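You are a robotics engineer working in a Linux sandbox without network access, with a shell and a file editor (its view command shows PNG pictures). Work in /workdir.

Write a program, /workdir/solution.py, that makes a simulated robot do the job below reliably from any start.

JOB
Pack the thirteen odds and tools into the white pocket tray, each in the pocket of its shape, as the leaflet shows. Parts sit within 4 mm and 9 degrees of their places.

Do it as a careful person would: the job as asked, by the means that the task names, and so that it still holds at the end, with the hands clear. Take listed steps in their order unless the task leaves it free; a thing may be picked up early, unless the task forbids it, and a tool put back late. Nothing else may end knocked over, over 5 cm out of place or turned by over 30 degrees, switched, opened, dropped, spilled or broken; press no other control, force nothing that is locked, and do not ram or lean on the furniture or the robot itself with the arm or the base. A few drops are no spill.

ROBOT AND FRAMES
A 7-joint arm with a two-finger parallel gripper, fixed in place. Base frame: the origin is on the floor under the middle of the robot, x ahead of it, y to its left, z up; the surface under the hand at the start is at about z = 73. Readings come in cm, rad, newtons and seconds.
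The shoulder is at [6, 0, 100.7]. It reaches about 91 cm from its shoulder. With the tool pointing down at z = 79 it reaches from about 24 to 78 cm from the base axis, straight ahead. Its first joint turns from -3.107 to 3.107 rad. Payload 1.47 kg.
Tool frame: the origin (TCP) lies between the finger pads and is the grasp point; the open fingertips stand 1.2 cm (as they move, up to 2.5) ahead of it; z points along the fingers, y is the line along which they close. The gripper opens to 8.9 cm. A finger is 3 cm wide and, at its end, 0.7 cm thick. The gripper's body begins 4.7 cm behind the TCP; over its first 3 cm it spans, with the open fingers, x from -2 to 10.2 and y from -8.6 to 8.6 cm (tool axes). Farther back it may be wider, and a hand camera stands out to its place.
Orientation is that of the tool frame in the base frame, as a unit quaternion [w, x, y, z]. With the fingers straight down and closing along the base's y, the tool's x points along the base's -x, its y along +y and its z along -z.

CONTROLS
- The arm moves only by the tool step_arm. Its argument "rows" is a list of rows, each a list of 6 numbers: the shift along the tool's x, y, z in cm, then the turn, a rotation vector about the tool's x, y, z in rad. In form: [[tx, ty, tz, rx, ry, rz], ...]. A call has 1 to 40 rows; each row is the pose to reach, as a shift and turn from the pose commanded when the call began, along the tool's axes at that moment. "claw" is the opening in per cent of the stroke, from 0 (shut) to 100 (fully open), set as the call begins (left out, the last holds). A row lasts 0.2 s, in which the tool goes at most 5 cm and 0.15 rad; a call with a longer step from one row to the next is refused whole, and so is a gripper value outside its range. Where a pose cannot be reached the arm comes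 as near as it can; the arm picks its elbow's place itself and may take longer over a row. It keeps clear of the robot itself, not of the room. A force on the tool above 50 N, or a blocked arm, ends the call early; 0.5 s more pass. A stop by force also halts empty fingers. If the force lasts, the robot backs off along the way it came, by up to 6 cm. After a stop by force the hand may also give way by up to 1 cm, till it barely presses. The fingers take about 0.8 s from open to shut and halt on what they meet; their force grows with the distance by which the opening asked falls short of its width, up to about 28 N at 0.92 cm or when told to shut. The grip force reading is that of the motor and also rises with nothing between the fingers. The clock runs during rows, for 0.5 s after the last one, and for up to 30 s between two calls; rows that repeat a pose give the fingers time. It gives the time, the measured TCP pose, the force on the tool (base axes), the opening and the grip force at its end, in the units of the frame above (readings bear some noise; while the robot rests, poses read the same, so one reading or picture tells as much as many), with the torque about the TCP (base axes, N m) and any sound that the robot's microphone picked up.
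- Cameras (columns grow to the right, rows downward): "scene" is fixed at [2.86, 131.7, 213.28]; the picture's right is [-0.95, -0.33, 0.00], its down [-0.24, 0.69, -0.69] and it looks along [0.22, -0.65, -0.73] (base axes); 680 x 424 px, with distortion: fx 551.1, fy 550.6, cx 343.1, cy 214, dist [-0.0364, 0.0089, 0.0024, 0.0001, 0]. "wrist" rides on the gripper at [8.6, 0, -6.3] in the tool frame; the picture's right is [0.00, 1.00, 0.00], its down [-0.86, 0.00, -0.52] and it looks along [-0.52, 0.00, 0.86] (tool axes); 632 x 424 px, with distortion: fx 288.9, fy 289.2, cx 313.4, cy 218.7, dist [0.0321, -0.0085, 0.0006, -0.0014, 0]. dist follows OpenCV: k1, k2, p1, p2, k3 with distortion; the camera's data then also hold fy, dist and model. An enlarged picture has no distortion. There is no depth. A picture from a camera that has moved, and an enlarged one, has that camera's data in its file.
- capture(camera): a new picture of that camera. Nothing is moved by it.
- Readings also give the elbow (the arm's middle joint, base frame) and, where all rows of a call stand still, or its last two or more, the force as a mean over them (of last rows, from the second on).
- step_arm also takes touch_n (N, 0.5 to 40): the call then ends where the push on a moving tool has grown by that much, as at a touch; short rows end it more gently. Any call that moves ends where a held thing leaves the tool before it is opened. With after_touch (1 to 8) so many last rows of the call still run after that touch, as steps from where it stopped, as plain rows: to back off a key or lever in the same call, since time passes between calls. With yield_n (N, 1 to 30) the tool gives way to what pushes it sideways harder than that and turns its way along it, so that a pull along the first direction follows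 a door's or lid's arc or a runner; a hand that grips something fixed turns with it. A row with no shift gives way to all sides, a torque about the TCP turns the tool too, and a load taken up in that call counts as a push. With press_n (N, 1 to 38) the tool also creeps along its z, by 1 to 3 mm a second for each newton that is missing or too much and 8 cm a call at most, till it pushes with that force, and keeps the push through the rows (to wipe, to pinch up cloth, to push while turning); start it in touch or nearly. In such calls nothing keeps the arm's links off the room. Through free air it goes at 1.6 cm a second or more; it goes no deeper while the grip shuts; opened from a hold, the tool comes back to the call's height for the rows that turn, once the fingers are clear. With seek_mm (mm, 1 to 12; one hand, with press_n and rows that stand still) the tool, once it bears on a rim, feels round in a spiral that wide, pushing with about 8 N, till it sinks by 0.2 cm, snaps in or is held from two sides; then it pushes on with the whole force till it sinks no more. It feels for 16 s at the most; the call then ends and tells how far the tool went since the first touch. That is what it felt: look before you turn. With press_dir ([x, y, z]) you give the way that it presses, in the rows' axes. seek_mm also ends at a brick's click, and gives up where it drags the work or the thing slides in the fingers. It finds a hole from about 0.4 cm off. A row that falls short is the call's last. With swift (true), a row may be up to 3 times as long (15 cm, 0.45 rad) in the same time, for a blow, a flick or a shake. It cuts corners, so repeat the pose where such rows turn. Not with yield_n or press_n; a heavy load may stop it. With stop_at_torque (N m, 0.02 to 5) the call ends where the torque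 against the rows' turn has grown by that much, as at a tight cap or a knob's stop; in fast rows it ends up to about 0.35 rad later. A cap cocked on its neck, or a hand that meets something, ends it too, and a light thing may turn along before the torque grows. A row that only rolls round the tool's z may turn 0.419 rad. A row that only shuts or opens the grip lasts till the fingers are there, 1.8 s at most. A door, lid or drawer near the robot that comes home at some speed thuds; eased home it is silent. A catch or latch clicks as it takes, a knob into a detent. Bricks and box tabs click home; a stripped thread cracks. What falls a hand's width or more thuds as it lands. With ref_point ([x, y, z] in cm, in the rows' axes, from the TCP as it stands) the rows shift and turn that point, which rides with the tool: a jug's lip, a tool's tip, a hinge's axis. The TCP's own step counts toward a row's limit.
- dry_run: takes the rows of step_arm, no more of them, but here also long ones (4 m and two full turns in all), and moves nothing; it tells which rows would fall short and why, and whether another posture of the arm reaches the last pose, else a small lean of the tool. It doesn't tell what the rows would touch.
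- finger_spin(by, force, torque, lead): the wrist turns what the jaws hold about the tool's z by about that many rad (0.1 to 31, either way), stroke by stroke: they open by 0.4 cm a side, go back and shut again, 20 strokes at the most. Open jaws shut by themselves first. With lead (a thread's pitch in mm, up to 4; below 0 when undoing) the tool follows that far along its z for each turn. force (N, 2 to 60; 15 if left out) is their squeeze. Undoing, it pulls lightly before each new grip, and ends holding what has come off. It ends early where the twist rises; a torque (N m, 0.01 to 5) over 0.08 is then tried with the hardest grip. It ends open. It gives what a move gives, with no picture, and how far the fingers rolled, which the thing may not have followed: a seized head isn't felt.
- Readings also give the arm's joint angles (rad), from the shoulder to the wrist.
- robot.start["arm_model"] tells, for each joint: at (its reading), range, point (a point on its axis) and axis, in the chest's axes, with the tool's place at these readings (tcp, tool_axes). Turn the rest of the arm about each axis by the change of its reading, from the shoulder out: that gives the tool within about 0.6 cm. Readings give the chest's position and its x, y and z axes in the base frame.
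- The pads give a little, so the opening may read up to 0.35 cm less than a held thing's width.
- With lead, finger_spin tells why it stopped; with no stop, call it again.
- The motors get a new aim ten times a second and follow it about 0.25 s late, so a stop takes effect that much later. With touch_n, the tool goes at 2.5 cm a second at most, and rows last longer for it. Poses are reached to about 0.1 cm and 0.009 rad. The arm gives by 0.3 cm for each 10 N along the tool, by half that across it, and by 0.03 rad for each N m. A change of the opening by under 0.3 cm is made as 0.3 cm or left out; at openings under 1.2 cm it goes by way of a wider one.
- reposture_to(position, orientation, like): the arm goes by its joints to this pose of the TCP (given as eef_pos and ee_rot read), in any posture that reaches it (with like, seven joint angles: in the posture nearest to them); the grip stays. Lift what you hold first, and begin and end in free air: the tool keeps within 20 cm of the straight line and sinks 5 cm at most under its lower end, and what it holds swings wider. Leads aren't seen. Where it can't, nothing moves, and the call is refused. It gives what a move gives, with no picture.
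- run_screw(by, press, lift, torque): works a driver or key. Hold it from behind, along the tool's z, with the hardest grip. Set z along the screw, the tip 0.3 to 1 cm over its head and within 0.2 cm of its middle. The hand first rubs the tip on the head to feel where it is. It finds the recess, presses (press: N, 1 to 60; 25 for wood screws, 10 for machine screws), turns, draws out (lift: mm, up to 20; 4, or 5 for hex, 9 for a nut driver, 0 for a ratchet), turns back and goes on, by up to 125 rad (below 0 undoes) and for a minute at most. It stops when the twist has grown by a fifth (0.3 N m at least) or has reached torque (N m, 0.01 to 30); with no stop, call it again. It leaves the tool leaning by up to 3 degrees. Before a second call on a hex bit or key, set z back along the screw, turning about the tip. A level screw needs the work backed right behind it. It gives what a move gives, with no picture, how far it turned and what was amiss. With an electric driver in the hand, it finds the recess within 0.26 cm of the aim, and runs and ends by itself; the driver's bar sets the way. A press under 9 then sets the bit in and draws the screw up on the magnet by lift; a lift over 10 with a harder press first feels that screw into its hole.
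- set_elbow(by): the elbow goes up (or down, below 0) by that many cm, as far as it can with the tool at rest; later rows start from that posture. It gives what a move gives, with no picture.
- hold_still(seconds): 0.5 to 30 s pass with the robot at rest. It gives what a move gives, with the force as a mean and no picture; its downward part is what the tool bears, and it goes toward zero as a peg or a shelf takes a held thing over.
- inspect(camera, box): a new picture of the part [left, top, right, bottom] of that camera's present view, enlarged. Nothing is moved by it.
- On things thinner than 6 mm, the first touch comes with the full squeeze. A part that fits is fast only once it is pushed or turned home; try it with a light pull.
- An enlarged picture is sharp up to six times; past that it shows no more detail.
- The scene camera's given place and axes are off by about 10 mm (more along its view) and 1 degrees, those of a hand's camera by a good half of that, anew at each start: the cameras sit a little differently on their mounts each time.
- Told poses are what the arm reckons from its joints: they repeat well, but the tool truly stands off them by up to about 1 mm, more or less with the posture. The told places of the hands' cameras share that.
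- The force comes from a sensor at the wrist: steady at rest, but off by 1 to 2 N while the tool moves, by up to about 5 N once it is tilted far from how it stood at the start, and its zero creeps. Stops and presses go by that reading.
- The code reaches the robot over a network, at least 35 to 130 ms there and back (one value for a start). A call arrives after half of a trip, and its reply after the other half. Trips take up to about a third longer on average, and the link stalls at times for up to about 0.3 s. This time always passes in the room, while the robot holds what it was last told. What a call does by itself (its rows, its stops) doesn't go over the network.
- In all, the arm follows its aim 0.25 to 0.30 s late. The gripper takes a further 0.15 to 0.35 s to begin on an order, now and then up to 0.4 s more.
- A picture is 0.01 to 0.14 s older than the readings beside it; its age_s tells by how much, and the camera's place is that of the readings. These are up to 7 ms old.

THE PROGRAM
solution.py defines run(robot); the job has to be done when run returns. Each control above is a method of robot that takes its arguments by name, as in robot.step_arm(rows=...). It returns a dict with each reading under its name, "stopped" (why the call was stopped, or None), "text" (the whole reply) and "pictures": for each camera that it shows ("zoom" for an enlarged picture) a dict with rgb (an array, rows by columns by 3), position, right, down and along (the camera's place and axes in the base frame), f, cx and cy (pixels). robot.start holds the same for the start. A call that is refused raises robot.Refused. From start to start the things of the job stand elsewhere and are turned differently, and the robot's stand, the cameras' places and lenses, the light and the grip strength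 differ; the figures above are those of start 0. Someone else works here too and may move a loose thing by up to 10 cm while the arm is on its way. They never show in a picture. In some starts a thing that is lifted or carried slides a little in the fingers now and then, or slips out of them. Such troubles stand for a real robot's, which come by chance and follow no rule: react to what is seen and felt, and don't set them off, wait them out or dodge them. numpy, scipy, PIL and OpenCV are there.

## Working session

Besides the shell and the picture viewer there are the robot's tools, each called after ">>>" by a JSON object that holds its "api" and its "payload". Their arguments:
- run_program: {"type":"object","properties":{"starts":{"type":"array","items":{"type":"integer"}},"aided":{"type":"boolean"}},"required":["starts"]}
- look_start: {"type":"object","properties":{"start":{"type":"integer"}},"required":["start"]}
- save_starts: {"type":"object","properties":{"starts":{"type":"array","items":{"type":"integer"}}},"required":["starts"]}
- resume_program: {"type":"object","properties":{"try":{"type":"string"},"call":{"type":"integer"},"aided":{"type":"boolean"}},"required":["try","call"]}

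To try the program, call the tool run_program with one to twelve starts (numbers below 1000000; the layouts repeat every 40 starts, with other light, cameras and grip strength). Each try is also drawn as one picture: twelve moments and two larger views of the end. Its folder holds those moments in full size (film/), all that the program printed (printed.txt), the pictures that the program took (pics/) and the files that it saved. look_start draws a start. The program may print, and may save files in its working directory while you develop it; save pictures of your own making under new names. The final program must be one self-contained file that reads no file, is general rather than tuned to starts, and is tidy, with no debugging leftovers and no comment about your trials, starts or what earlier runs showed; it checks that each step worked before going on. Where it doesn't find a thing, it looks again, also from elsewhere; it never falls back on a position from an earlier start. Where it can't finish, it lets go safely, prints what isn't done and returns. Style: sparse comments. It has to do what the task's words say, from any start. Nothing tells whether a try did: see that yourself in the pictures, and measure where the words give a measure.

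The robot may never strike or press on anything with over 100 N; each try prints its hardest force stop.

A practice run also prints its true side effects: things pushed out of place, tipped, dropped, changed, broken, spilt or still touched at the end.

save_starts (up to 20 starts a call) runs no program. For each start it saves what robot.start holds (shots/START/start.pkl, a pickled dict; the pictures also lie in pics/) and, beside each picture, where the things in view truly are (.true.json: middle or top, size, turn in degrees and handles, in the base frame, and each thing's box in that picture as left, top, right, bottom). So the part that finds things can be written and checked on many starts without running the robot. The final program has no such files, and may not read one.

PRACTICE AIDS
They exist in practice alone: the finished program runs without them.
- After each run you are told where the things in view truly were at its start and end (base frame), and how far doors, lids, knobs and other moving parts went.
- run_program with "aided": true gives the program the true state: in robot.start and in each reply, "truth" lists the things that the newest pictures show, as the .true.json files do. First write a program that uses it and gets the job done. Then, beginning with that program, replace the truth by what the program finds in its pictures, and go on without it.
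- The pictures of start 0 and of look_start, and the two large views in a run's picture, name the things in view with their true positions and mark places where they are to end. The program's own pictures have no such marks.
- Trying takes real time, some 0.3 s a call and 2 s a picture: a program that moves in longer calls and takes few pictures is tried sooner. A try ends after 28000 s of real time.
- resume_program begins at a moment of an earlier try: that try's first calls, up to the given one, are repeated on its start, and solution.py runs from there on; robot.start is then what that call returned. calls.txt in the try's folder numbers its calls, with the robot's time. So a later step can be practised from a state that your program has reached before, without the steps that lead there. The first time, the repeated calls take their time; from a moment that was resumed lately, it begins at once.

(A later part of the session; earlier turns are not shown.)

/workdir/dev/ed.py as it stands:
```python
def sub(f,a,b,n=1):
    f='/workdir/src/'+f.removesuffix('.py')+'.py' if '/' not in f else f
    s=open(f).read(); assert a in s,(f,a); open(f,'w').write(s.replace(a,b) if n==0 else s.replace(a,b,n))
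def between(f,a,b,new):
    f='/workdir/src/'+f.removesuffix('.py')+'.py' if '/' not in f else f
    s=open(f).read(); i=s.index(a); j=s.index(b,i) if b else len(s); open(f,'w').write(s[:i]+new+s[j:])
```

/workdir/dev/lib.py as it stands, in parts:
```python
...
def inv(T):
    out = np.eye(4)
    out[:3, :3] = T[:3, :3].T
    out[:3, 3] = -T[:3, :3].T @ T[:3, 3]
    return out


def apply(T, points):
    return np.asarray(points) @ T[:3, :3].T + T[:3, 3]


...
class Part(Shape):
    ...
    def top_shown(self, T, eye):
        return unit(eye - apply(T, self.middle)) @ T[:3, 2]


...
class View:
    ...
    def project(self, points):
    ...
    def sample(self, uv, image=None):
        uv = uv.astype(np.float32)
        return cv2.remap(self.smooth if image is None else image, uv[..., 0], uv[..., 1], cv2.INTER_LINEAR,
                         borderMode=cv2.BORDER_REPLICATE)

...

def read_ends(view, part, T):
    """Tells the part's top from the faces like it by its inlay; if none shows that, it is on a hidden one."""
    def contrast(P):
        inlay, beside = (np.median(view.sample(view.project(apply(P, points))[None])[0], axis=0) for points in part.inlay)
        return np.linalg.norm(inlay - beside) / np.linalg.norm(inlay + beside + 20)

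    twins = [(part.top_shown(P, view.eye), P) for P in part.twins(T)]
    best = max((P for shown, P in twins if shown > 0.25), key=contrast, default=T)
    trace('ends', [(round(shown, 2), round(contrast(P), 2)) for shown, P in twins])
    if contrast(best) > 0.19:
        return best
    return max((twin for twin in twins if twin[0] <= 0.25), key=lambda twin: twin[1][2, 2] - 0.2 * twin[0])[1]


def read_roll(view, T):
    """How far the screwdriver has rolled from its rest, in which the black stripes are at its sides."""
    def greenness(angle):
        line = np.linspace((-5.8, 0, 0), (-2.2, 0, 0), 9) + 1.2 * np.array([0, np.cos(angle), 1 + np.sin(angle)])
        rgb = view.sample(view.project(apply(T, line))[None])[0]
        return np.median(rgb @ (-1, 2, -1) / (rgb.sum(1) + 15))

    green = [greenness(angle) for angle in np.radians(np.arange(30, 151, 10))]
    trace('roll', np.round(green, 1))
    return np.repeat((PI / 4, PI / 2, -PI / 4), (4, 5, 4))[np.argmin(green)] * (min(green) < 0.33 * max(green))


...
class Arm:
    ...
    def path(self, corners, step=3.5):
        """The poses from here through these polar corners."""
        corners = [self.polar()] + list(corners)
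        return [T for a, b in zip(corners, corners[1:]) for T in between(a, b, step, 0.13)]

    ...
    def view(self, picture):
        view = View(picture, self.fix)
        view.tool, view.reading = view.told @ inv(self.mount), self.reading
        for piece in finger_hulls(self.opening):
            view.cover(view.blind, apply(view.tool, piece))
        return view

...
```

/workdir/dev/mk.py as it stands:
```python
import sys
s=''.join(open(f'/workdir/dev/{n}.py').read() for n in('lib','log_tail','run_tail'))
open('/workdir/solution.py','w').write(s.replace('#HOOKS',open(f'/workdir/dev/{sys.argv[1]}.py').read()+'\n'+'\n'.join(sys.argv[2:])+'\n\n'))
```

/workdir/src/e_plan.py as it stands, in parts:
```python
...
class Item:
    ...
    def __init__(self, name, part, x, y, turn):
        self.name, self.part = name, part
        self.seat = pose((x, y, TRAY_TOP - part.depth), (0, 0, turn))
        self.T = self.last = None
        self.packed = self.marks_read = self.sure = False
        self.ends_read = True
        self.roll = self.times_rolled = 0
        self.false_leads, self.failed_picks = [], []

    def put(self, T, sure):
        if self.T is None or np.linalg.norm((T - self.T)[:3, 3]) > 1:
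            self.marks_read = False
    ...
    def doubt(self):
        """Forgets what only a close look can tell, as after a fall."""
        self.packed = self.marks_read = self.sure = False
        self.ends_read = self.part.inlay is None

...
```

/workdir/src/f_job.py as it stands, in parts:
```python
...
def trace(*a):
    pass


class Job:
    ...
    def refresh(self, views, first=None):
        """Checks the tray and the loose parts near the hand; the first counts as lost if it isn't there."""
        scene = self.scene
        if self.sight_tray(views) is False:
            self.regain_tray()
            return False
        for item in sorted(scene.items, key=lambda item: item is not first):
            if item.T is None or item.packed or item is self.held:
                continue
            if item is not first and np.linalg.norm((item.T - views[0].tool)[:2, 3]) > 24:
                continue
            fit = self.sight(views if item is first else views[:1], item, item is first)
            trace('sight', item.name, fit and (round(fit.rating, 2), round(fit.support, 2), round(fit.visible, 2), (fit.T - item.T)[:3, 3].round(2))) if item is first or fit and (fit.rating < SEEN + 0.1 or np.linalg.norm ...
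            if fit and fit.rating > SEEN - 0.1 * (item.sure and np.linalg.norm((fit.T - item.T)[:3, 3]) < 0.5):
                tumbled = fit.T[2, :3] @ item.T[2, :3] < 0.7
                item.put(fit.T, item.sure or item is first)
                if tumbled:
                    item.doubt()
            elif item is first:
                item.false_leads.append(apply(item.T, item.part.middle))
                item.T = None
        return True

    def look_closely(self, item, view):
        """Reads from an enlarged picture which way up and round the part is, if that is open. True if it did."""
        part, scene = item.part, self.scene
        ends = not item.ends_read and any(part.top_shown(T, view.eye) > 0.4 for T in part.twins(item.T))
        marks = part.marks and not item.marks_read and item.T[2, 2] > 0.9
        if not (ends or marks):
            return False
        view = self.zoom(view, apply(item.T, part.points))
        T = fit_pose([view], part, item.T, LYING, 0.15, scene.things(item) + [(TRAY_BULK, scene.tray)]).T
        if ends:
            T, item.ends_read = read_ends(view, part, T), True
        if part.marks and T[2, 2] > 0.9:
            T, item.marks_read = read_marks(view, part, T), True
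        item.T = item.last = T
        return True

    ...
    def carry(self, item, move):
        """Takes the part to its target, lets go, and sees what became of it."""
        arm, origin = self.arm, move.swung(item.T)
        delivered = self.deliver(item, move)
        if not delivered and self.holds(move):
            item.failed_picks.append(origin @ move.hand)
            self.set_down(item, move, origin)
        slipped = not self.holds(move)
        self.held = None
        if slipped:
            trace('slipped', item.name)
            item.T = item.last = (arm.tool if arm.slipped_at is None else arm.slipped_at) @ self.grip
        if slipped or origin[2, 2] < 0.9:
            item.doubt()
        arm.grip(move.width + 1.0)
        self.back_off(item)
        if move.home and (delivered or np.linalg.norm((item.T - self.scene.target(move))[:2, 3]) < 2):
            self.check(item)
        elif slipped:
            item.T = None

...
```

```bash
cd /workdir && python - <<'EOF'
import sys; sys.path.insert(0,'dev')
from ed import *
between('c_zfind','def read_ends(','def read_roll(','''def read_ends(view, part, T, blank):
    """Tells the part's top from the faces like it by its inlay; if none shows that, it is on one not yet seen.

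    blank: the directions of the faces that are known to lack it. Returns the pose, and these directions anew.
    """
    def contrast(P):
        inlay, beside = (np.median(view.sample(view.project(apply(P, points))[None])[0], axis=0) for points in part.inlay)
        return np.linalg.norm(inlay - beside) / np.linalg.norm(inlay + beside + 20)

    twins = part.twins(T)
    shown = [P for P in twins if part.top_shown(P, view.eye) > 0.25]
    best = max(shown, key=contrast, default=T)
    trace('ends', [(round(part.top_shown(P, view.eye), 2), round(contrast(P), 2)) for P in twins], np.round(blank, 1).tolist())
    if contrast(best) > 0.19:
        return best, [P[:3, 2] for P in twins if P is not best]
    for known in (blank, []):
        known = known + [P[:3, 2] for P in shown]
        if left := [P for P in twins if all(P[:3, 2] @ normal < 0.8 for normal in known)]:
            return max(left, key=lambda P: P[2, 2] + 0.2 * (P is twins[0])), known


''')
sub('e_plan','''        self.false_leads, self.failed_picks = [], []

    def put(self, T, sure):
        if self.T is None or''','''        self.false_leads, self.failed_picks, self.blank_faces = [], [], []

    def put(self, T, sure):
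        if self.T is None:
            self.blank_faces = []
        if self.T is None or''')
sub('f_job','''            T, item.ends_read = read_ends(view, part, T), True
''','''            T, item.blank_faces = read_ends(view, part, T, item.blank_faces)
            item.ends_read = True
''')
sub('f_job','''                tumbled = fit.T[2, :3] @ item.T[2, :3] < 0.7
''','''                tumbled = min(fit.T[2, :3] @ item.T[2, :3], fit.T[:3, 2] @ item.T[:3, 2]) < 0.7
''')
sub('f_job','''        if slipped or origin[2, 2] < 0.9:
            item.doubt()
''','''        if slipped or origin[2, 2] < 0.9:
            item.doubt()
        item.blank_faces = [(item.T @ inv(origin))[:3, :3] @ normal for normal in item.blank_faces]
''')
EOF
./build.sh; sed -n '/    def carry/,/    def pack/p' src/f_job.py; grep -n "def swung" -A8 src/e_plan.py; cat dev/x_resume.py
```

```text
    def carry(self, item, move):
        """Takes the part to its target, lets go, and sees what became of it."""
        arm, origin = self.arm, move.swung(item.T)
        delivered = self.deliver(item, move)
        if not delivered and self.holds(move):
            item.failed_picks.append(origin @ move.hand)
            self.set_down(item, move, origin)
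        slipped = not self.holds(move)
        self.held = None
        if slipped:
            trace('slipped', item.name)
            item.T = item.last = (arm.tool if arm.slipped_at is None else arm.slipped_at) @ self.grip
        if slipped or origin[2, 2] < 0.9:
            item.doubt()
        item.blank_faces = [(item.T @ inv(origin))[:3, :3] @ normal for normal in item.blank_faces]
        arm.grip(move.width + 1.0)
        self.back_off(item)
        if move.home and (delivered or np.linalg.norm((item.T - self.scene.target(move))[:2, 3]) < 2):
            self.check(item)
        elif slipped:
            item.T = None

    def pack(self, item):
122:    def swung(self, T, share=1.0):
123-        """The part's pose once the closing fingers have turned it into line with them."""
124-        tool = T @ self.hand
125-        pivot = apply(tool, (0, 0, tip_depth(self.width)))
126-        turn = self.skew[0] * UP + self.skew[1] * np.cross(tool[:3, 1], UP)
127-        return pose(pivot + 0.6 * abs(self.skew[1]) * UP, turn * share) @ shifted(T, -pivot)
128-
129-    def pick(self, T):
130-        return self.swung(T) @ self.hand


def hooks(job):
    assign = job.assign

    def first(leads, items, *a):
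        job.assign = assign
        for item in job.scene.items[:PACKED]:
            item.T = item.last = job.scene.tray @ item.seat
            item.packed = True
        assign(leads, items, *a)
    job.assign = first
    survey = job.survey

    def then():
        ok = survey()
        job.scene.items[PACKED].doubt()
        job.scene.items[PACKED].T = None
        return ok
    job.survey = then
    job.inspect = lambda: None
    pack = job.pack
    job.pack = lambda item: pack(item) if item is job.scene.items[PACKED] else setattr(item, 'packed', True)


PACKED = 6
```

```bash
cd /workdir && python dev/mk.py x_drop "SEED, ONLY, EARLY = 5, ('fuse holder','charger','buzzer'), 0.2" && python -c "import solution"
```

```text
(no output)
```

>>> {"api": "run_program", "payload": {"starts": [150,44,62,64,72,74], "aided": true}}

```text
start 150: the program ran to its end; ended at 640 s after 489 calls; force stops 0; side effects: none; picture: runs/040_start150/film.png
truly, at the start (base frame, cm): white pocket tray middle [48.1, 25.1, 74.1], turned -43.0 degrees; green screwdriver middle [34.5, 53.3, 74.2], turned 52.0 degrees; short red brush middle [77.2, 20.8, 73.9], turned 179.0 degrees; blue marker middle [30.6, 16.2, 74.0], turned -29.0 degrees; porcelain fuse holder middle [71.3, -3.2, 74.2], turned 130.0 degrees; orange timer middle [66.4, 14.4, 74.5], turned 28.0 degrees; round black buzzer middle [40.2, 9.4, 74.0], turned -76.0 degrees; white phone charger middle [14.3, 47.8, 74.4], turned -13.0 degrees; yellow transformer middle [66.9, 28.2, 74.8], turned 50.0 degrees; dark red scent bottle middle [40.7, 46.3, 76.4], turned -167.0 degrees; teal block battery middle [27.6, 39.2, 75.4], turned -148.0 degrees; tall blue capacitor middle [63.5,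 33.1, 75.1], turned -178.0 degrees; tall blue capacitor middle [72.0, 11.3, 75.1], turned -135.0 degrees; round silver motor middle [17.3, 38.0, 75.6], turned -59.0 degrees
truly, at the end (base frame, cm): white pocket tray middle [48.1, 25.1, 74.1], turned -43.0 degrees; green screwdriver middle [38.1, 23.4, 75.1], turned -43.0 degrees; short red brush middle [50.5, 17.4, 75.3], turned -43.0 degrees; blue marker middle [40.0, 27.3, 75.3], turned -43.0 degrees; porcelain fuse holder middle [49.3, 12.6, 75.2], turned 137.0 degrees; orange timer middle [41.1, 33.4, 75.6], turned 47.0 degrees; round black buzzer middle [46.5, 28.4, 75.2], turned -82.0 degrees; white phone charger middle [51.8, 23.2, 75.4], turned -43.0 degrees; yellow transformer middle [57.1, 18.3, 75.7], turned 137.0 degrees; dark red scent bottle middle [45.2, 38.1, 77.0], turned 136.0 degrees; teal block battery middle [49.5, 33.9, 76.0], turned 46.0 degrees; tall blue capacitor middle [57.0, 26.9, 75.7], turned -44.0 degrees; tall blue capacitor middle [53.3, 30.5, 75.7], turned -43.0 degrees; round silver motor middle [61.4, 22.8, 76.2], turned -57.0 degrees; leaflet middle [65.4, 51.4, 86.3], turned -45.0 degrees
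cpu 64 calls 489

start 44: the program ran to its end; ended at 636 s after 473 calls; force stops 0; side effects: none; picture: runs/040_start44/film.png
truly, at the start (base frame, cm): white pocket tray middle [52.6, 34.4, 74.1], turned -44.0 degrees; green screwdriver middle [31.9, 63.1, 74.2], turned -136.0 degrees; short red brush middle [67.5, 17.2, 73.9], turned -130.0 degrees; blue marker middle [34.0, 51.0, 74.0], turned 140.0 degrees; porcelain fuse holder middle [41.0, 20.4, 74.2], turned -5.0 degrees; orange timer middle [78.2, 17.7, 74.5], turned -17.0 degrees; round black buzzer middle [58.0, 11.2, 74.0], turned -52.0 degrees; white phone charger middle [18.1, 41.2, 74.4], turned 49.0 degrees; yellow transformer middle [67.0, 2.1, 74.8], turned -120.0 degrees; dark red scent bottle middle [60.4, 51.6, 76.4], turned -4.0 degrees; teal block battery middle [51.1, 59.1, 75.4], turned -74.0 degrees; tall blue capacitor middle [22.0, 36.1, 75.1], turned 155.0 degrees; tall blue capacitor middle [52.9, 8.2, 75.1], turned -29.0 degrees; round silver motor middle [26.5, 43.2, 75.6], turned 117.0 degrees
truly, at the end (base frame, cm): white pocket tray middle [52.6, 34.4, 74.1], turned -44.0 degrees; green screwdriver middle [42.5, 32.5, 75.1], turned -44.0 degrees; short red brush middle [54.9, 26.8, 75.3], turned -44.0 degrees; blue marker middle [44.5, 36.7, 75.3], turned -44.0 degrees; porcelain fuse holder middle [53.7, 21.9, 75.2], turned 137.0 degrees; orange timer middle [45.6, 42.8, 75.6], turned -15.0 degrees; round black buzzer middle [50.9, 37.6, 75.2], turned -20.0 degrees; white phone charger middle [56.4, 32.5, 75.4], turned -43.0 degrees; yellow transformer middle [61.6, 27.6, 75.7], turned -43.0 degrees; dark red scent bottle middle [49.8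, 47.3, 77.0], turned -44.0 degrees; teal block battery middle [54.0, 43.4, 76.0], turned 46.0 degrees; tall blue capacitor middle [61.5, 36.2, 75.7], turned 138.0 degrees; tall blue capacitor middle [57.8, 39.9, 75.7], turned -43.0 degrees; round silver motor middle [65.9, 32.1, 76.2], turned 117.0 degrees; leaflet middle [79.6, 54.0, 86.3], turned -48.0 degrees
cpu 59 calls 473

start 62: the program ran to its end; ended at 598 s after 482 calls; force stops 0; side effects: none; picture: runs/040_start62/film.png
truly, at the start (base frame, cm): white pocket tray middle [44.7, -10.5, 74.1], turned -90.0 degrees; green screwdriver middle [54.2, 25.3, 74.2], turned -178.0 degrees; short red brush middle [38.7, -47.0, 73.9], turned -3.0 degrees; blue marker middle [47.9, 12.7, 74.0], turned -157.0 degrees; porcelain fuse holder middle [45.2, -38.3, 74.2], turned 92.0 degrees; orange timer middle [32.5, -38.0, 74.5], turned -133.0 degrees; round black buzzer middle [58.0, -35.1, 74.0], turned -2.0 degrees; white phone charger middle [33.8, 15.6, 74.4], turned -67.0 degrees; yellow transformer middle [59.2, -46.2, 74.8], turned -36.0 degrees; dark red scent bottle middle [60.7, 3.1, 76.4], turned 145.0 degrees; teal block battery middle [47.0, 20.2, 75.4], turned 177.0 degrees; tall blue capacitor middle [61.3, -12.2, 75.1], turned -79.0 degrees; tall blue capacitor middle [27.5, -27.0, 75.1], turned 8.0 degrees; round silver motor middle [27.6, -8.7, 75.6], turned 34.0 degrees
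truly, at the end (base frame, cm): white pocket tray middle [44.8, -10.6, 74.1], turned -90.0 degrees; green screwdriver middle [36.6, -4.7, 75.2], turned -90.0 degrees; short red brush middle [40.8, -17.4, 75.3], turned -89.0 degrees; blue marker middle [40.8, -3.0, 75.3], turned -90.0 degrees; porcelain fuse holder middle [36.6, -20.0, 75.2], turned 90.0 degrees; orange timer middle [46.0, 0.3, 75.6], turned -120.0 degrees; round black buzzer middle [46.0, -7.1, 75.2], turned 2.0 degrees; white phone charger middle [46.1, -14.5, 75.4], turned -90.0 degrees; yellow transformer middle [45.9, -21.8, 75.7], turned -91.0 degrees; dark red scent bottle middle [52.3, 0.4, 77.0], turned -90.0 degrees; teal block battery middle [52.2, -5.4, 76.0], turned -1.0 degrees; tall blue capacitor middle [52.2, -10.7, 75.7], turned -92.0 degrees; tall blue capacitor middle [52.1, -15.9, 75.7], turned 89.0 degrees; round silver motor middle [52.1, -21.7, 76.2], turned 28.0 degrees; leaflet middle [81.0, -8.7, 86.3], turned -88.0 degrees
cpu 61 calls 482

start 64: the program ran to its end; ended at 984 s after 715 calls; force stops 0; side effects: none; picture: runs/040_start64/film.png
truly, at the start (base frame, cm): white pocket tray middle [54.6, 32.3, 74.1], turned 136.0 degrees; green screwdriver middle [28.8, 64.4, 74.2], turned -130.0 degrees; short red brush middle [73.6, 10.8, 73.9], turned 83.0 degrees; blue marker middle [15.9, 49.9, 74.0], turned 150.0 degrees; porcelain fuse holder middle [64.5, 5.9, 74.2], turned -32.0 degrees; orange timer middle [51.8, 5.5, 74.5], turned 117.0 degrees; round black buzzer middle [46.9, 12.4, 74.0], turned -57.0 degrees; white phone charger middle [35.1, 59.2, 74.4], turned 165.0 degrees; yellow transformer middle [33.2, 20.3, 74.8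], turned 81.0 degrees; dark red scent bottle middle [29.7, 34.2, 76.4], turned 156.0 degrees; teal block battery middle [24.6, 29.0, 75.4], turned 152.0 degrees; tall blue capacitor middle [42.0, 51.4, 75.1], turned -87.0 degrees; tall blue capacitor middle [74.7, 24.4, 75.1], turned 29.0 degrees; round silver motor middle [28.4, 46.8, 75.6], turned 83.0 degrees
truly, at the end (base frame, cm): white pocket tray middle [54.6, 32.3, 74.1], turned 136.0 degrees; green screwdriver middle [64.6, 34.0, 75.1], turned 135.0 degrees; short red brush middle [52.3, 40.1, 75.3], turned 136.0 degrees; blue marker middle [62.8, 29.9, 75.3], turned 136.0 degrees; porcelain fuse holder middle [53.6, 44.8, 75.2], turned -44.0 degrees; orange timer middle [61.6, 23.9, 75.6], turned 106.0 degrees; round black buzzer middle [56.4, 28.9, 75.2], turned -71.0 degrees; white phone charger middle [50.9, 34.1, 75.4], turned 136.0 degrees; yellow transformer middle [45.9, 39.2, 75.7], turned 136.0 degrees; dark red scent bottle middle [57.5, 19.3, 77.0], turned 136.0 degrees; teal block battery middle [53.2, 23.4, 76.0], turned -134.0 degrees; tall blue capacitor middle [45.8, 30.6, 75.7], turned -35.0 degrees; tall blue capacitor middle [49.5, 26.9, 75.7], turned -50.0 degrees; round silver motor middle [41.5, 34.8, 76.2], turned 81.0 degrees; leaflet middle [70.8, 51.5, 86.3], turned -46.0 degrees
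cpu 76 calls 715

start 72: the program ran to its end; ended at 779 s after 675 calls; force stops 0; side effects: none; picture: runs/040_start72/film.png
truly, at the start (base frame, cm): white pocket tray middle [48.1, 33.7, 74.1], turned -52.0 degrees; green screwdriver middle [30.5, 63.7, 74.2], turned 66.0 degrees; short red brush middle [82.5, 25.4, 73.9], turned 99.0 degrees; blue marker middle [39.2, 57.3, 74.0], turned -94.0 degrees; porcelain fuse holder middle [69.4, 5.4, 74.2], turned -13.0 degrees; orange timer middle [62.7, 12.8, 74.5], turned -43.0 degrees; round black buzzer middle [54.8, 10.7, 74.0], turned 14.0 degrees; white phone charger middle [14.4, 40.2, 74.4], turned -143.0 degrees; yellow transformer middle [59.2, 3.7, 74.8], turned -103.0 degrees; dark red scent bottle middle [23.8, 42.0, 76.4], turned 75.0 degrees; teal block battery middle [32.2, 26.3, 75.4], turned -62.0 degrees; tall blue capacitor middle [25.3, 52.6, 75.1], turned -93.0 degrees; tall blue capacitor middle [45.4, 9.6, 75.1], turned 46.0 degrees; round silver motor middle [34.2, 18.9, 75.6], turned 96.0 degrees
truly, at the end (base frame, cm): white pocket tray middle [48.1, 33.7, 74.1], turned -52.0 degrees; green screwdriver middle [37.9, 33.4, 75.1], turned -51.0 degrees; short red brush middle [49.3, 25.7, 75.3], turned -51.0 degrees; blue marker middle [40.4, 37.1, 75.3], turned -51.0 degrees; porcelain fuse holder middle [47.6, 21.2, 75.2], turned -52.0 degrees; orange timer middle [42.3, 42.9, 75.6], turned -52.0 degrees; round black buzzer middle [47.0, 37.3, 75.2], turned -14.0 degrees; white phone charger middle [51.6, 31.3, 75.4], turned -52.0 degrees; yellow transformer middle [56.0, 25.7, 75.7], turned -52.0 degrees; dark red scent bottle middle [47.2,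 46.9, 77.0], turned -52.0 degrees; teal block battery middle [50.6, 42.4, 76.0], turned 38.0 degrees; tall blue capacitor middle [53.8, 38.3, 75.7], turned -50.0 degrees; tall blue capacitor middle [57.2, 34.2, 75.7], turned 130.0 degrees; round silver motor middle [60.9, 29.6, 76.2], turned 90.0 degrees; leaflet middle [66.6, 59.2, 86.3], turned -54.0 degrees
cpu 88 calls 675

start 74: the program ran to its end; ended at 611 s after 457 calls; force stops 0; side effects: none; picture: runs/040_start74/film.png
truly, at the start (base frame, cm): white pocket tray middle [46.9, -7.8, 74.1], turned -99.0 degrees; green screwdriver middle [53.9, 19.7, 74.2], turned 165.0 degrees; short red brush middle [35.6, -44.5, 73.9], turned -5.0 degrees; blue marker middle [64.6, 0.5, 74.0], turned 96.0 degrees; porcelain fuse holder middle [38.2, -35.5, 74.2], turned -98.0 degrees; orange timer middle [51.6, -37.9, 74.5], turned 154.0 degrees; round black buzzer middle [72.1, -31.9, 74.0], turned 163.0 degrees; white phone charger middle [27.2, -1.0, 74.4], turned -89.0 degrees; yellow transformer middle [63.0, -36.7, 74.8], turned -57.0 degrees; dark red scent bottle middle [34.0, 24.0, 76.4], turned 47.0 degrees; teal block battery middle [30.3, -6.9, 75.4], turned 101.0 degrees; tall blue capacitor middle [40.3, 26.0, 75.1], turned -155.0 degrees; tall blue capacitor middle [27.1, -18.2, 75.1], turned -6.0 degrees; round silver motor middle [42.4, 15.0, 75.6], turned 79.0 degrees; stub aerial middle [36.5, 37.0, 76.5], turned -90.0 degrees; radio front shell middle [52.5, 42.0, 75.2], turned -90.0 degrees
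truly, at the end (base frame, cm): white pocket tray middle [46.9, -7.8, 74.1], turned -99.0 degrees; green screwdriver middle [39.8, -0.6, 75.1], turned -98.0 degrees; short red brush middle [41.8, -13.9, 75.3], turned -98.0 degrees; blue marker middle [44.1, 0.2, 75.3], turned -99.0 degrees; porcelain fuse holder middle [37.4, -15.9, 75.2], turned -99.0 degrees; orange timer middle [49.7, 2.7, 75.6], turned 141.0 degrees; round black buzzer middle [48.7, -4.5, 75.2], turned -146.0 degrees; white phone charger middle [47.5, -11.8, 75.4], turned -99.0 degrees; yellow transformer middle [46.3, -19.0, 75.7], turned -99.0 degrees; dark red scent bottle middle [55.9, 1.9, 77.0], turned 82.0 degrees; teal block battery middle [55.0, -3.9, 76.0], turned -9.0 degrees; tall blue capacitor middle [54.2, -8.9, 75.7], turned -98.0 degrees; tall blue capacitor middle [53.4, -13.9, 75.7], turned 82.0 degrees; round silver motor middle [52.5, -19.9, 76.2], turned 85.0 degrees; leaflet middle [79.4, -6.0, 86.3], turned -86.0 degrees; stub aerial middle [36.5, 37.0, 76.5], turned -90.0 degrees
cpu 58 calls 457
```

```bash
cd /workdir && python dev/judge.py 040; for s in 150 64 72; do echo == $s; grep -h "DROP\|BROKE\|no move\|drag\|ends\|move.*False\|slipped\|short\|found.*-1\.\]" runs/040_start$s/trace.txt | cut -c1-150; done
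```

```text
040_start44 ALL IN (0.19) order ok {'slipped': 3, 'lowered': 17} cpu 59 calls 473
040_start62 ALL IN (0.23) order ok {'slipped': 3, 'slid': 1, 'lowered': 19} cpu 61 calls 482
040_start64 ['second capacitor 0.1cm 9deg tilt 0'] order ok {'slipped': 4, 'slid': 5, 'lowered': 20, 'reposture': 8, 'short': 2} cpu 76 calls 715
040_start72 ALL IN (0.19) order ok {'slipped': 3, 'slid': 2, 'lowered': 16} cpu 88 calls 675
040_start74 ALL IN (0.22) order ok {'slipped': 3, 'lowered': 13} cpu 58 calls 457
040_start150 ALL IN (0.22) order ok {'slipped': 5, 'slid': 4, 'lowered': 14, 'short': 2} cpu 64 calls 489
== 150
135 DROP fuse holder [60.2 -0.1 78.4]
135 slipped fuse holder
146 ends [(0.87, 0.45), (0.5, 0.01), (-0.87, 0.28), (-0.5, 0.28)] []
209 DROP buzzer [46.3 28.3 78.2]
209 slipped buzzer
216 ends [(0.78, 0.52), (-0.78, 0.33)] []
233 DROP charger [35.7 40.2 80.5]
233 slipped charger
244 ends [(0.87, 0.42), (-0.87, 0.16)] []
279 short stopped in row 5: the held thing left the tool; the commande [11.85  0.38  0.32] [-0.03 -0.02  1.27]
279 slipped transformer
286 move transformer False 2.5 (0, 0) [ 0.41 67.87 75.72 -0.    0.   -0.33] [ 0.11 57.81 75.77  0.01 -0.   -1.58]
297 short stopped in row 17: the held thing left the tool; the command [ 0.01 -0.03 -2.25] [ 0.  0. -0.]
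297 slipped transformer
304 move transformer False 6.4 (0, 0) [ 0.17 60.21 76.12  0.53  0.09 -1.41] [ 0.13 57.52 75.77 -1.02 -0.16 -1.41]
== 64
121 DROP fuse holder [64.  18.  80.1]
121 slipped fuse holder
127 found fuse holder 0.7 [65.3 15.9 74.2] [ 0. -0. -1.]
128 move fuse holder False 6.0 (0, 0) [ 0.28 60.84 75.83 -0.94 -0.43 -1.14] [ 0.2  59.37 77.05 -0.54  0.02  1.54]
132 ends [(-0.99, 0.01), (0.0, 0.04), (0.99, 0.01), (-0.0, 0.07)] []
133 move fuse holder False 2.2 (0, 0) [ 0.26 61.39 75.82 -0.    0.   -1.12] [ 0.17 59.34 75.8  -0.   -0.   -0.52]
153 move fuse holder False 6.6 (0, 0) [ 0.15 58.61 75.94  0.47 -0.27 -2.07] [ 0.2  59.2  75.72 -1.02 -0.08 -1.49]
157 ends [(-0.76, 0.03), (-0.65, 0.02), (0.76, 0.02), (0.65, 0.0)] [[0.0, 0.0, 1.0]]
158 move fuse holder False 13.8 (0, -0.22) [ 0.2  59.95 75.99 -0.76  0.26 -2.21] [ 0.15 57.99 75.8   0.48 -0.63 -2.5 ]
183 ends [(0.86, 0.42), (0.5, 0.01), (-0.86, 0.26), (-0.5, 0.26)] [[-0.5, -0.8, -0.0], [0.0, 0.0, -1.0], [-0.5, -0.9, -0.0]]
247 DROP buzzer [56.2 28.9 78.2]
247 slipped buzzer
265 ends [(0.72, 0.48), (-0.72, 0.11)] []
309 DROP charger [46.3 44.8 80.4]
309 slipped charger
316 move charger False 7.5 (0, 0) [ 0.86 61.68 78.02  0.92 -0.47  1.1 ] [ 1.36 52.8  76.37 -0.54  0.02  1.53]
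340 ends [(0.88, 0.49), (-0.88, 0.09)] []
351 short stopped in row 6: the held thing left the tool; the commande [29.08 -6.31 -4.41] [ 0.   -0.   -0.43]
351 slipped charger
358 move charger False 14.9 (0, 0.22) [ 1.3  56.3  75.85 -0.16 -1.03  0.11] [ 1.18 61.39 76.01 -0.2  -0.49  2.76]
373 move charger False 18.0 (0, 0.22) [ 1.3  56.29 75.84 -0.15 -1.03  0.1 ] [ 1.18 61.39 76.01 -0.2  -0.5   2.76]
388 move charger False 21.1 (0, 0.22) [ 1.3  56.3  75.88 -0.14 -1.03  0.11] [ 1.18 61.35 76.08 -0.2  -0.5   2.76]
397 short  [ 0.39 -0.01 -0.11] [0.   0.01 0.01]
403 move charger False 24.2 (0, 0.22) [ 1.3  56.35 75.87 -0.13 -1.04  0.12] [ 1.18 61.35 76.08 -0.2  -0.5   2.76]
418 move charger False 27.2 (0, 0.22) [ 1.31 56.42 75.9  -0.12 -1.04  0.13] [ 1.18 61.35 76.08 -0.2  -0.5   2.76]
433 move charger False 30.3 (0, 0.22) [ 1.31 56.38 75.9  -0.1  -1.04  0.15] [ 1.18 61.35 76.08 -0.2  -0.5   2.76]
448 move charger False 7.2 (0, 0) [ 1.31 56.54 76.02  0.04 -0.78  0.04] [ 1.18 61.15 75.95 -0.29 -0.73  2.76]
475 ends [(-0.86, 0.15), (0.86, 0.0)] []
476 move charger False 6.0 (0, 0) [ 1.18 60.96 75.99 -0.26 -0.74 -0.34] [ 1.28 53.68 75.93  0.68  0.41 -1.02]
496 move charger False 5.8 (0, 0) [ 1.33 52.12 76.92 -0.69 -0.37 -1.08] [ 1.29 53.33 75.9   0.67  0.41 -1.02]
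500 move charger False 5.5 (0, 0) [ 1.33 52.41 75.97 -0.69 -0.36 -1.09] [ 1.32 51.71 75.88 -0.4  -0.68  2.62]
526 ends [(0.86, 0.45), (-0.86, 0.14)] [[0.0, 0.0, -1.0]]
== 72
164 DROP fuse holder [57.8 16.1 80.2]
164 slipped fuse holder
170 found fuse holder 0.56 [63.   6.7 74.3] [-0.  0. -1.]
171 move fuse holder False 7.7 (0, 0) [ 0.14 57.88 76.03 -0.74  0.24 -1.89] [ 1.11 55.68 75.99 -0.68  0.41  1.02]
175 ends [(-1.0, 0.0), (0.01, 0.05), (1.0, 0.0), (-0.01, 0.04)] []
176 move fuse holder False 10.4 (0, -0.22) [ 0.11 57.75 75.98  0.3   0.13  1.25] [ 1.08 62.1  75.85  0.22 -0.12  1.05]
180 move fuse holder False 4.8 (0, 0) [ 0.12 57.4  75.94  0.   -0.   -0.29] [ 1.09 62.17 75.85 -0.   -0.   -0.52]
184 move fuse holder False 10.4 (0, 0.22) [ 0.13 57.34 76.26 -0.28 -0.18 -0.28] [ 1.09 62.01 76.1  -0.12 -0.21 -0.52]
202 move fuse holder False 6.8 (0, 0) [ 1.06 61.45 75.82  0.91 -0.49  1.07] [ 1.08 56.   75.96  0.21  0.5  -0.4 ]
206 ends [(-0.99, 0.02), (-0.14, 0.03), (0.99, 0.0), (0.14, 0.27)] [[0.1, -0.2, 1.0]]
207 move fuse holder False 6.6 (0, 0) [ 1.06 61.41 75.86  0.91 -0.49  1.07] [ 1.07 55.83 75.98  0.21  0.5  -0.4 ]
210 ends [(-0.99, 0.03), (-0.15, 0.02), (0.99, 0.0), (0.15, 0.28)] [[0.1, -0.2, 1.0], [-0.0, 0.0, 1.0]]
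211 move fuse holder False 6.6 (0, 0) [ 1.06 61.41 75.87  0.91 -0.49  1.08] [ 1.07 55.83 75.98  0.21  0.5  -0.4 ]
214 ends [(-0.99, 0.03), (-0.14, 0.03), (0.99, 0.0), (0.14, 0.29)] [[0.1, -0.2, 1.0], [-0.0, 0.0, 1.0], [-0.0, 0.0, 1.0]]
215 move fuse holder False 6.6 (0, 0) [ 1.06 61.43 75.87  0.91 -0.49  1.07] [ 1.07 55.83 75.98  0.21  0.5  -0.4 ]
218 ends [(-0.99, 0.02), (-0.15, 0.03), (0.99, 0.0), (0.15, 0.27)] [[0.1, -0.2, 1.0], [-0.0, 0.0, 1.0], [-0.0, 0.0, 1.0], [-0.0, 0.0, 1.0]]
219 move fuse holder False 6.6 (0, 0) [ 1.06 61.43 75.86  0.91 -0.49  1.07] [ 1.07 55.83 75.98  0.21  0.5  -0.4 ]
222 ends [(-0.99, 0.03), (-0.14, 0.03), (0.99, 0.0), (0.14, 0.25)] [[0.1, -0.2, 1.0], [-0.0, 0.0, 1.0], [-0.0, 0.0, 1.0], [-0.0, 0.0, 1.0], [-0.0, 0.0
223 move fuse holder False 6.6 (0, 0) [ 1.06 61.4  75.85  0.91 -0.49  1.07] [ 1.07 55.83 75.98  0.21  0.5  -0.4 ]
226 ends [(-0.99, 0.02), (-0.15, 0.04), (0.99, 0.0), (0.15, 0.29)] [[0.1, -0.2, 1.0], [-0.0, 0.0, 1.0], [-0.0, 0.0, 1.0], [-0.0, 0.0, 1.0], [-0.0, 0.0
227 move fuse holder False 6.5 (0, 0) [ 1.06 61.42 75.87  0.91 -0.49  1.07] [ 1.07 55.82 75.98  0.21  0.49 -0.4 ]
230 ends [(-0.99, 0.03), (-0.15, 0.03), (0.99, 0.0), (0.15, 0.28)] [[0.1, -0.2, 1.0], [-0.0, 0.0, 1.0], [-0.0, 0.0, 1.0], [-0.0, 0.0, 1.0], [-0.0, 0.0
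231 move fuse holder False 6.6 (0, 0) [ 1.06 61.43 75.87  0.91 -0.49  1.07] [ 1.07 55.83 75.98  0.21  0.49 -0.4 ]
234 ends [(-0.99, 0.03), (-0.15, 0.02), (0.99, 0.01), (0.15, 0.24)] [[0.1, -0.2, 1.0], [-0.0, 0.0, 1.0], [-0.0, 0.0, 1.0], [-0.0, 0.0, 1.0], [-0.0, 0.
235 move fuse holder False 6.6 (0, 0) [ 1.06 61.41 75.87  0.91 -0.49  1.07] [ 1.07 55.83 75.98  0.21  0.5  -0.4 ]
238 ends [(-0.99, 0.01), (-0.14, 0.03), (0.99, 0.0), (0.14, 0.27)] [[0.1, -0.2, 1.0], [-0.0, 0.0, 1.0], [-0.0, 0.0, 1.0], [-0.0, 0.0, 1.0], [-0.0, 0.0
239 move fuse holder False 6.6 (0, 0) [ 1.06 61.42 75.87  0.91 -0.49  1.08] [ 1.07 55.83 75.98  0.21  0.5  -0.4 ]
242 ends [(-0.99, 0.03), (-0.15, 0.03), (0.99, 0.0), (0.15, 0.27)] [[0.1, -0.2, 1.0], [-0.0, 0.0, 1.0], [-0.0, 0.0, 1.0], [-0.0, 0.0, 1.0], [-0.0, 0.0
244 move fuse holder False 6.6 (0, 0) [ 1.06 61.4  75.86  0.91 -0.49  1.08] [ 1.07 55.83 75.98  0.21  0.5  -0.4 ]
247 ends [(-0.99, 0.02), (-0.15, 0.03), (0.99, 0.0), (0.15, 0.28)] [[0.1, -0.2, 1.0], [-0.0, 0.0, 1.0], [-0.0, 0.0, 1.0], [-0.0, 0.0, 1.0], [-0.0, 0.0
248 move fuse holder False 6.6 (0, 0) [ 1.06 61.42 75.88  0.91 -0.49  1.07] [ 1.07 55.83 75.98  0.21  0.5  -0.4 ]
251 ends [(-0.99, 0.03), (-0.14, 0.03), (0.99, 0.0), (0.14, 0.28)] [[0.1, -0.2, 1.0], [-0.0, 0.0, 1.0], [-0.0, 0.0, 1.0], [-0.0, 0.0, 1.0], [-0.0, 0.0
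252 move fuse holder False 6.6 (0, 0) [ 1.06 61.44 75.88  0.91 -0.49  1.07] [ 1.07 55.83 75.98  0.21  0.5  -0.4 ]
255 ends [(-0.99, 0.02), (-0.15, 0.04), (0.99, 0.0), (0.15, 0.29)] [[0.1, -0.2, 1.0], [-0.0, 0.0, 1.0], [-0.0, 0.0, 1.0], [-0.0, 0.0, 1.0], [-0.0, 0.0
256 move fuse holder False 6.6 (0, 0) [ 1.06 61.46 75.9   0.91 -0.49  1.08] [ 1.07 55.83 75.98  0.21  0.49 -0.4 ]
259 ends [(-0.99, 0.02), (-0.14, 0.03), (0.99, 0.0), (0.14, 0.28)] [[0.1, -0.2, 1.0], [-0.0, 0.0, 1.0], [-0.0, 0.0, 1.0], [-0.0, 0.0, 1.0], [-0.0, 0.0
260 move fuse holder False 6.6 (0, 0) [ 1.06 61.42 75.88  0.91 -0.49  1.07] [ 1.07 55.83 75.98  0.21  0.5  -0.4 ]
263 ends [(-0.99, 0.03), (-0.15, 0.03), (0.99, 0.0), (0.15, 0.27)] [[0.1, -0.2, 1.0], [-0.0, 0.0, 1.0], [-0.0, 0.0, 1.0], [-0.0, 0.0, 1.0], [-0.0, 0.0
264 move fuse holder False 6.6 (0, 0) [ 1.06 61.42 75.88  0.91 -0.49  1.08] [ 1.07 55.83 75.98  0.21  0.5  -0.4 ]
267 ends [(-0.99, 0.03), (-0.15, 0.02), (0.99, 0.0), (0.15, 0.27)] [[0.1, -0.2, 1.0], [-0.0, 0.0, 1.0], [-0.0, 0.0, 1.0], [-0.0, 0.0, 1.0], [-0.0, 0.0
268 move fuse holder False 6.6 (0, 0) [ 1.06 61.42 75.89  0.91 -0.49  1.08] [ 1.07 55.83 75.98  0.21  0.5  -0.4 ]
271 ends [(-0.99, 0.03), (-0.14, 0.03), (0.99, 0.0), (0.14, 0.28)] [[0.1, -0.2, 1.0], [-0.0, 0.0, 1.0], [-0.0, 0.0, 1.0], [-0.0, 0.0, 1.0], [-0.0, 0.0
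272 move fuse holder False 6.6 (0, 0) [ 1.06 61.43 75.88  0.91 -0.49  1.08] [ 1.07 55.83 75.98  0.21  0.5  -0.4 ]
275 ends [(-0.99, 0.04), (-0.15, 0.03), (0.99, 0.01), (0.15, 0.3)] [[0.1, -0.2, 1.0], [-0.0, 0.0, 1.0], [-0.0, 0.0, 1.0], [-0.0, 0.0, 1.0], [-0.0, 0.0
276 move fuse holder False 6.6 (0, 0) [ 1.06 61.43 75.89  0.91 -0.49  1.07] [ 1.07 55.83 75.98  0.21  0.5  -0.4 ]
279 ends [(-0.99, 0.02), (-0.14, 0.03), (0.99, 0.0), (0.14, 0.28)] [[0.1, -0.2, 1.0], [-0.0, 0.0, 1.0], [-0.0, 0.0, 1.0], [-0.0, 0.0, 1.0], [-0.0, 0.0
280 move fuse holder False 6.6 (0, 0) [ 1.06 61.42 75.9   0.91 -0.49  1.08] [ 1.07 55.83 75.98  0.21  0.5  -0.4 ]
283 ends [(-0.99, 0.03), (-0.15, 0.03), (0.99, 0.0), (0.15, 0.27)] [[0.1, -0.2, 1.0], [-0.0, 0.0, 1.0], [-0.0, 0.0, 1.0], [-0.0, 0.0, 1.0], [-0.0, 0.0
285 move fuse holder False 6.6 (0, 0) [ 1.06 61.43 75.88  0.91 -0.49  1.07] [ 1.07 55.83 75.98  0.21  0.5  -0.4 ]
288 ends [(-0.99, 0.02), (-0.14, 0.03), (0.99, 0.0), (0.14, 0.26)] [[0.1, -0.2, 1.0], [-0.0, 0.0, 1.0], [-0.0, 0.0, 1.0], [-0.0, 0.0, 1.0], [-0.0, 0.0
289 move fuse holder False 6.6 (0, 0) [ 1.06 61.42 75.9   0.91 -0.49  1.07] [ 1.07 55.83 75.98  0.21  0.5  -0.4 ]
292 ends [(-0.99, 0.03), (-0.15, 0.03), (0.99, 0.0), (0.15, 0.32)] [[0.1, -0.2, 1.0], [-0.0, 0.0, 1.0], [-0.0, 0.0, 1.0], [-0.0, 0.0, 1.0], [-0.0, 0.0
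293 move fuse holder False 6.6 (0, 0) [ 1.06 61.42 75.89  0.91 -0.49  1.07] [ 1.07 55.83 75.98  0.21  0.5  -0.4 ]
296 ends [(-0.99, 0.02), (-0.14, 0.02), (0.99, 0.0), (0.14, 0.28)] [[0.1, -0.2, 1.0], [-0.0, 0.0, 1.0], [-0.0, 0.0, 1.0], [-0.0, 0.0, 1.0], [-0.0, 0.0
297 move fuse holder False 6.6 (0, 0) [ 1.06 61.44 75.88  0.91 -0.49  1.08] [ 1.07 55.83 75.98  0.21  0.5  -0.4 ]
300 ends [(-0.99, 0.02), (-0.14, 0.03), (0.99, 0.0), (0.14, 0.29)] [[0.1, -0.2, 1.0], [-0.0, 0.0, 1.0], [-0.0, 0.0, 1.0], [-0.0, 0.0, 1.0], [-0.0, 0.0
301 move fuse holder False 6.6 (0, 0) [ 1.06 61.45 75.89  0.91 -0.49  1.08] [ 1.07 55.83 75.98  0.21  0.5  -0.4 ]
304 ends [(-0.99, 0.03), (-0.15, 0.03), (0.99, 0.01), (0.15, 0.27)] [[0.1, -0.2, 1.0], [-0.0, 0.0, 1.0], [-0.0, 0.0, 1.0], [-0.0, 0.0, 1.0], [-0.0, 0.
305 move fuse holder False 6.6 (0, 0) [ 1.06 61.44 75.89  0.91 -0.49  1.07] [ 1.07 55.83 75.98  0.21  0.5  -0.4 ]
308 ends [(-0.99, 0.02), (-0.14, 0.02), (0.99, 0.0), (0.14, 0.26)] [[0.1, -0.2, 1.0], [-0.0, 0.0, 1.0], [-0.0, 0.0, 1.0], [-0.0, 0.0, 1.0], [-0.0, 0.0
309 move fuse holder False 6.6 (0, 0) [ 1.06 61.45 75.9   0.91 -0.49  1.07] [ 1.07 55.83 75.97  0.21  0.5  -0.4 ]
312 ends [(-0.99, 0.03), (-0.15, 0.02), (0.99, 0.0), (0.15, 0.25)] [[0.1, -0.2, 1.0], [-0.0, 0.0, 1.0], [-0.0, 0.0, 1.0], [-0.0, 0.0, 1.0], [-0.0, 0.0
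313 move fuse holder False 6.6 (0, 0) [ 1.06 61.44 75.87  0.91 -0.49  1.07] [ 1.07 55.83 75.98  0.21  0.49 -0.4 ]
316 ends [(-0.99, 0.03), (-0.15, 0.03), (0.99, 0.0), (0.15, 0.26)] [[0.1, -0.2, 1.0], [-0.0, 0.0, 1.0], [-0.0, 0.0, 1.0], [-0.0, 0.0, 1.0], [-0.0, 0.0
317 move fuse holder False 6.6 (0, 0) [ 1.06 61.43 75.89  0.91 -0.49  1.07] [ 1.07 55.83 75.98  0.21  0.5  -0.4 ]
320 ends [(-0.99, 0.02), (-0.15, 0.03), (0.99, 0.0), (0.15, 0.27)] [[0.1, -0.2, 1.0], [-0.0, 0.0, 1.0], [-0.0, 0.0, 1.0], [-0.0, 0.0, 1.0], [-0.0, 0.0
321 move fuse holder False 6.6 (0, 0) [ 1.06 61.44 75.91  0.91 -0.49  1.07] [ 1.07 55.83 75.98  0.21  0.49 -0.4 ]
324 ends [(-0.99, 0.03), (-0.15, 0.03), (0.99, 0.0), (0.15, 0.25)] [[0.1, -0.2, 1.0], [-0.0, 0.0, 1.0], [-0.0, 0.0, 1.0], [-0.0, 0.0, 1.0], [-0.0, 0.0
326 move fuse holder False 6.6 (0, 0) [ 1.06 61.44 75.9   0.91 -0.49  1.08] [ 1.07 55.83 75.98  0.21  0.49 -0.4 ]
329 ends [(-0.99, 0.02), (-0.15, 0.03), (0.99, 0.0), (0.15, 0.26)] [[0.1, -0.2, 1.0], [-0.0, 0.0, 1.0], [-0.0, 0.0, 1.0], [-0.0, 0.0, 1.0], [-0.0, 0.0
330 move fuse holder False 6.6 (0, 0) [ 1.06 61.44 75.9   0.91 -0.49  1.08] [ 1.07 55.83 75.98  0.21  0.5  -0.4 ]
333 ends [(-0.99, 0.02), (-0.15, 0.03), (0.99, 0.0), (0.15, 0.27)] [[0.1, -0.2, 1.0], [-0.0, 0.0, 1.0], [-0.0, 0.0, 1.0], [-0.0, 0.0, 1.0], [-0.0, 0.0
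334 move fuse holder False 6.6 (0, 0) [ 1.06 61.43 75.92  0.91 -0.49  1.07] [ 1.07 55.83 75.98  0.21  0.5  -0.4 ]
357 ends [(0.87, 0.48), (-0.49, 0.3), (-0.87, 0.3), (0.49, 0.01)] [[0.8, 0.6, 0.2], [0.8, 0.6, 0.0], [0.8, 0.6, 0.0], [0.8, 0.6, 0.0], [0.8, 0.6, 0.0]
420 DROP buzzer [49.8 31.5 80.2]
420 slipped buzzer
434 ends [(0.69, 0.49), (-0.69, 0.03)] []
478 DROP charger [14.4 40.3 83. ]
478 slipped charger
489 ends [(0.88, 0.47), (-0.88, 0.11)] []
```

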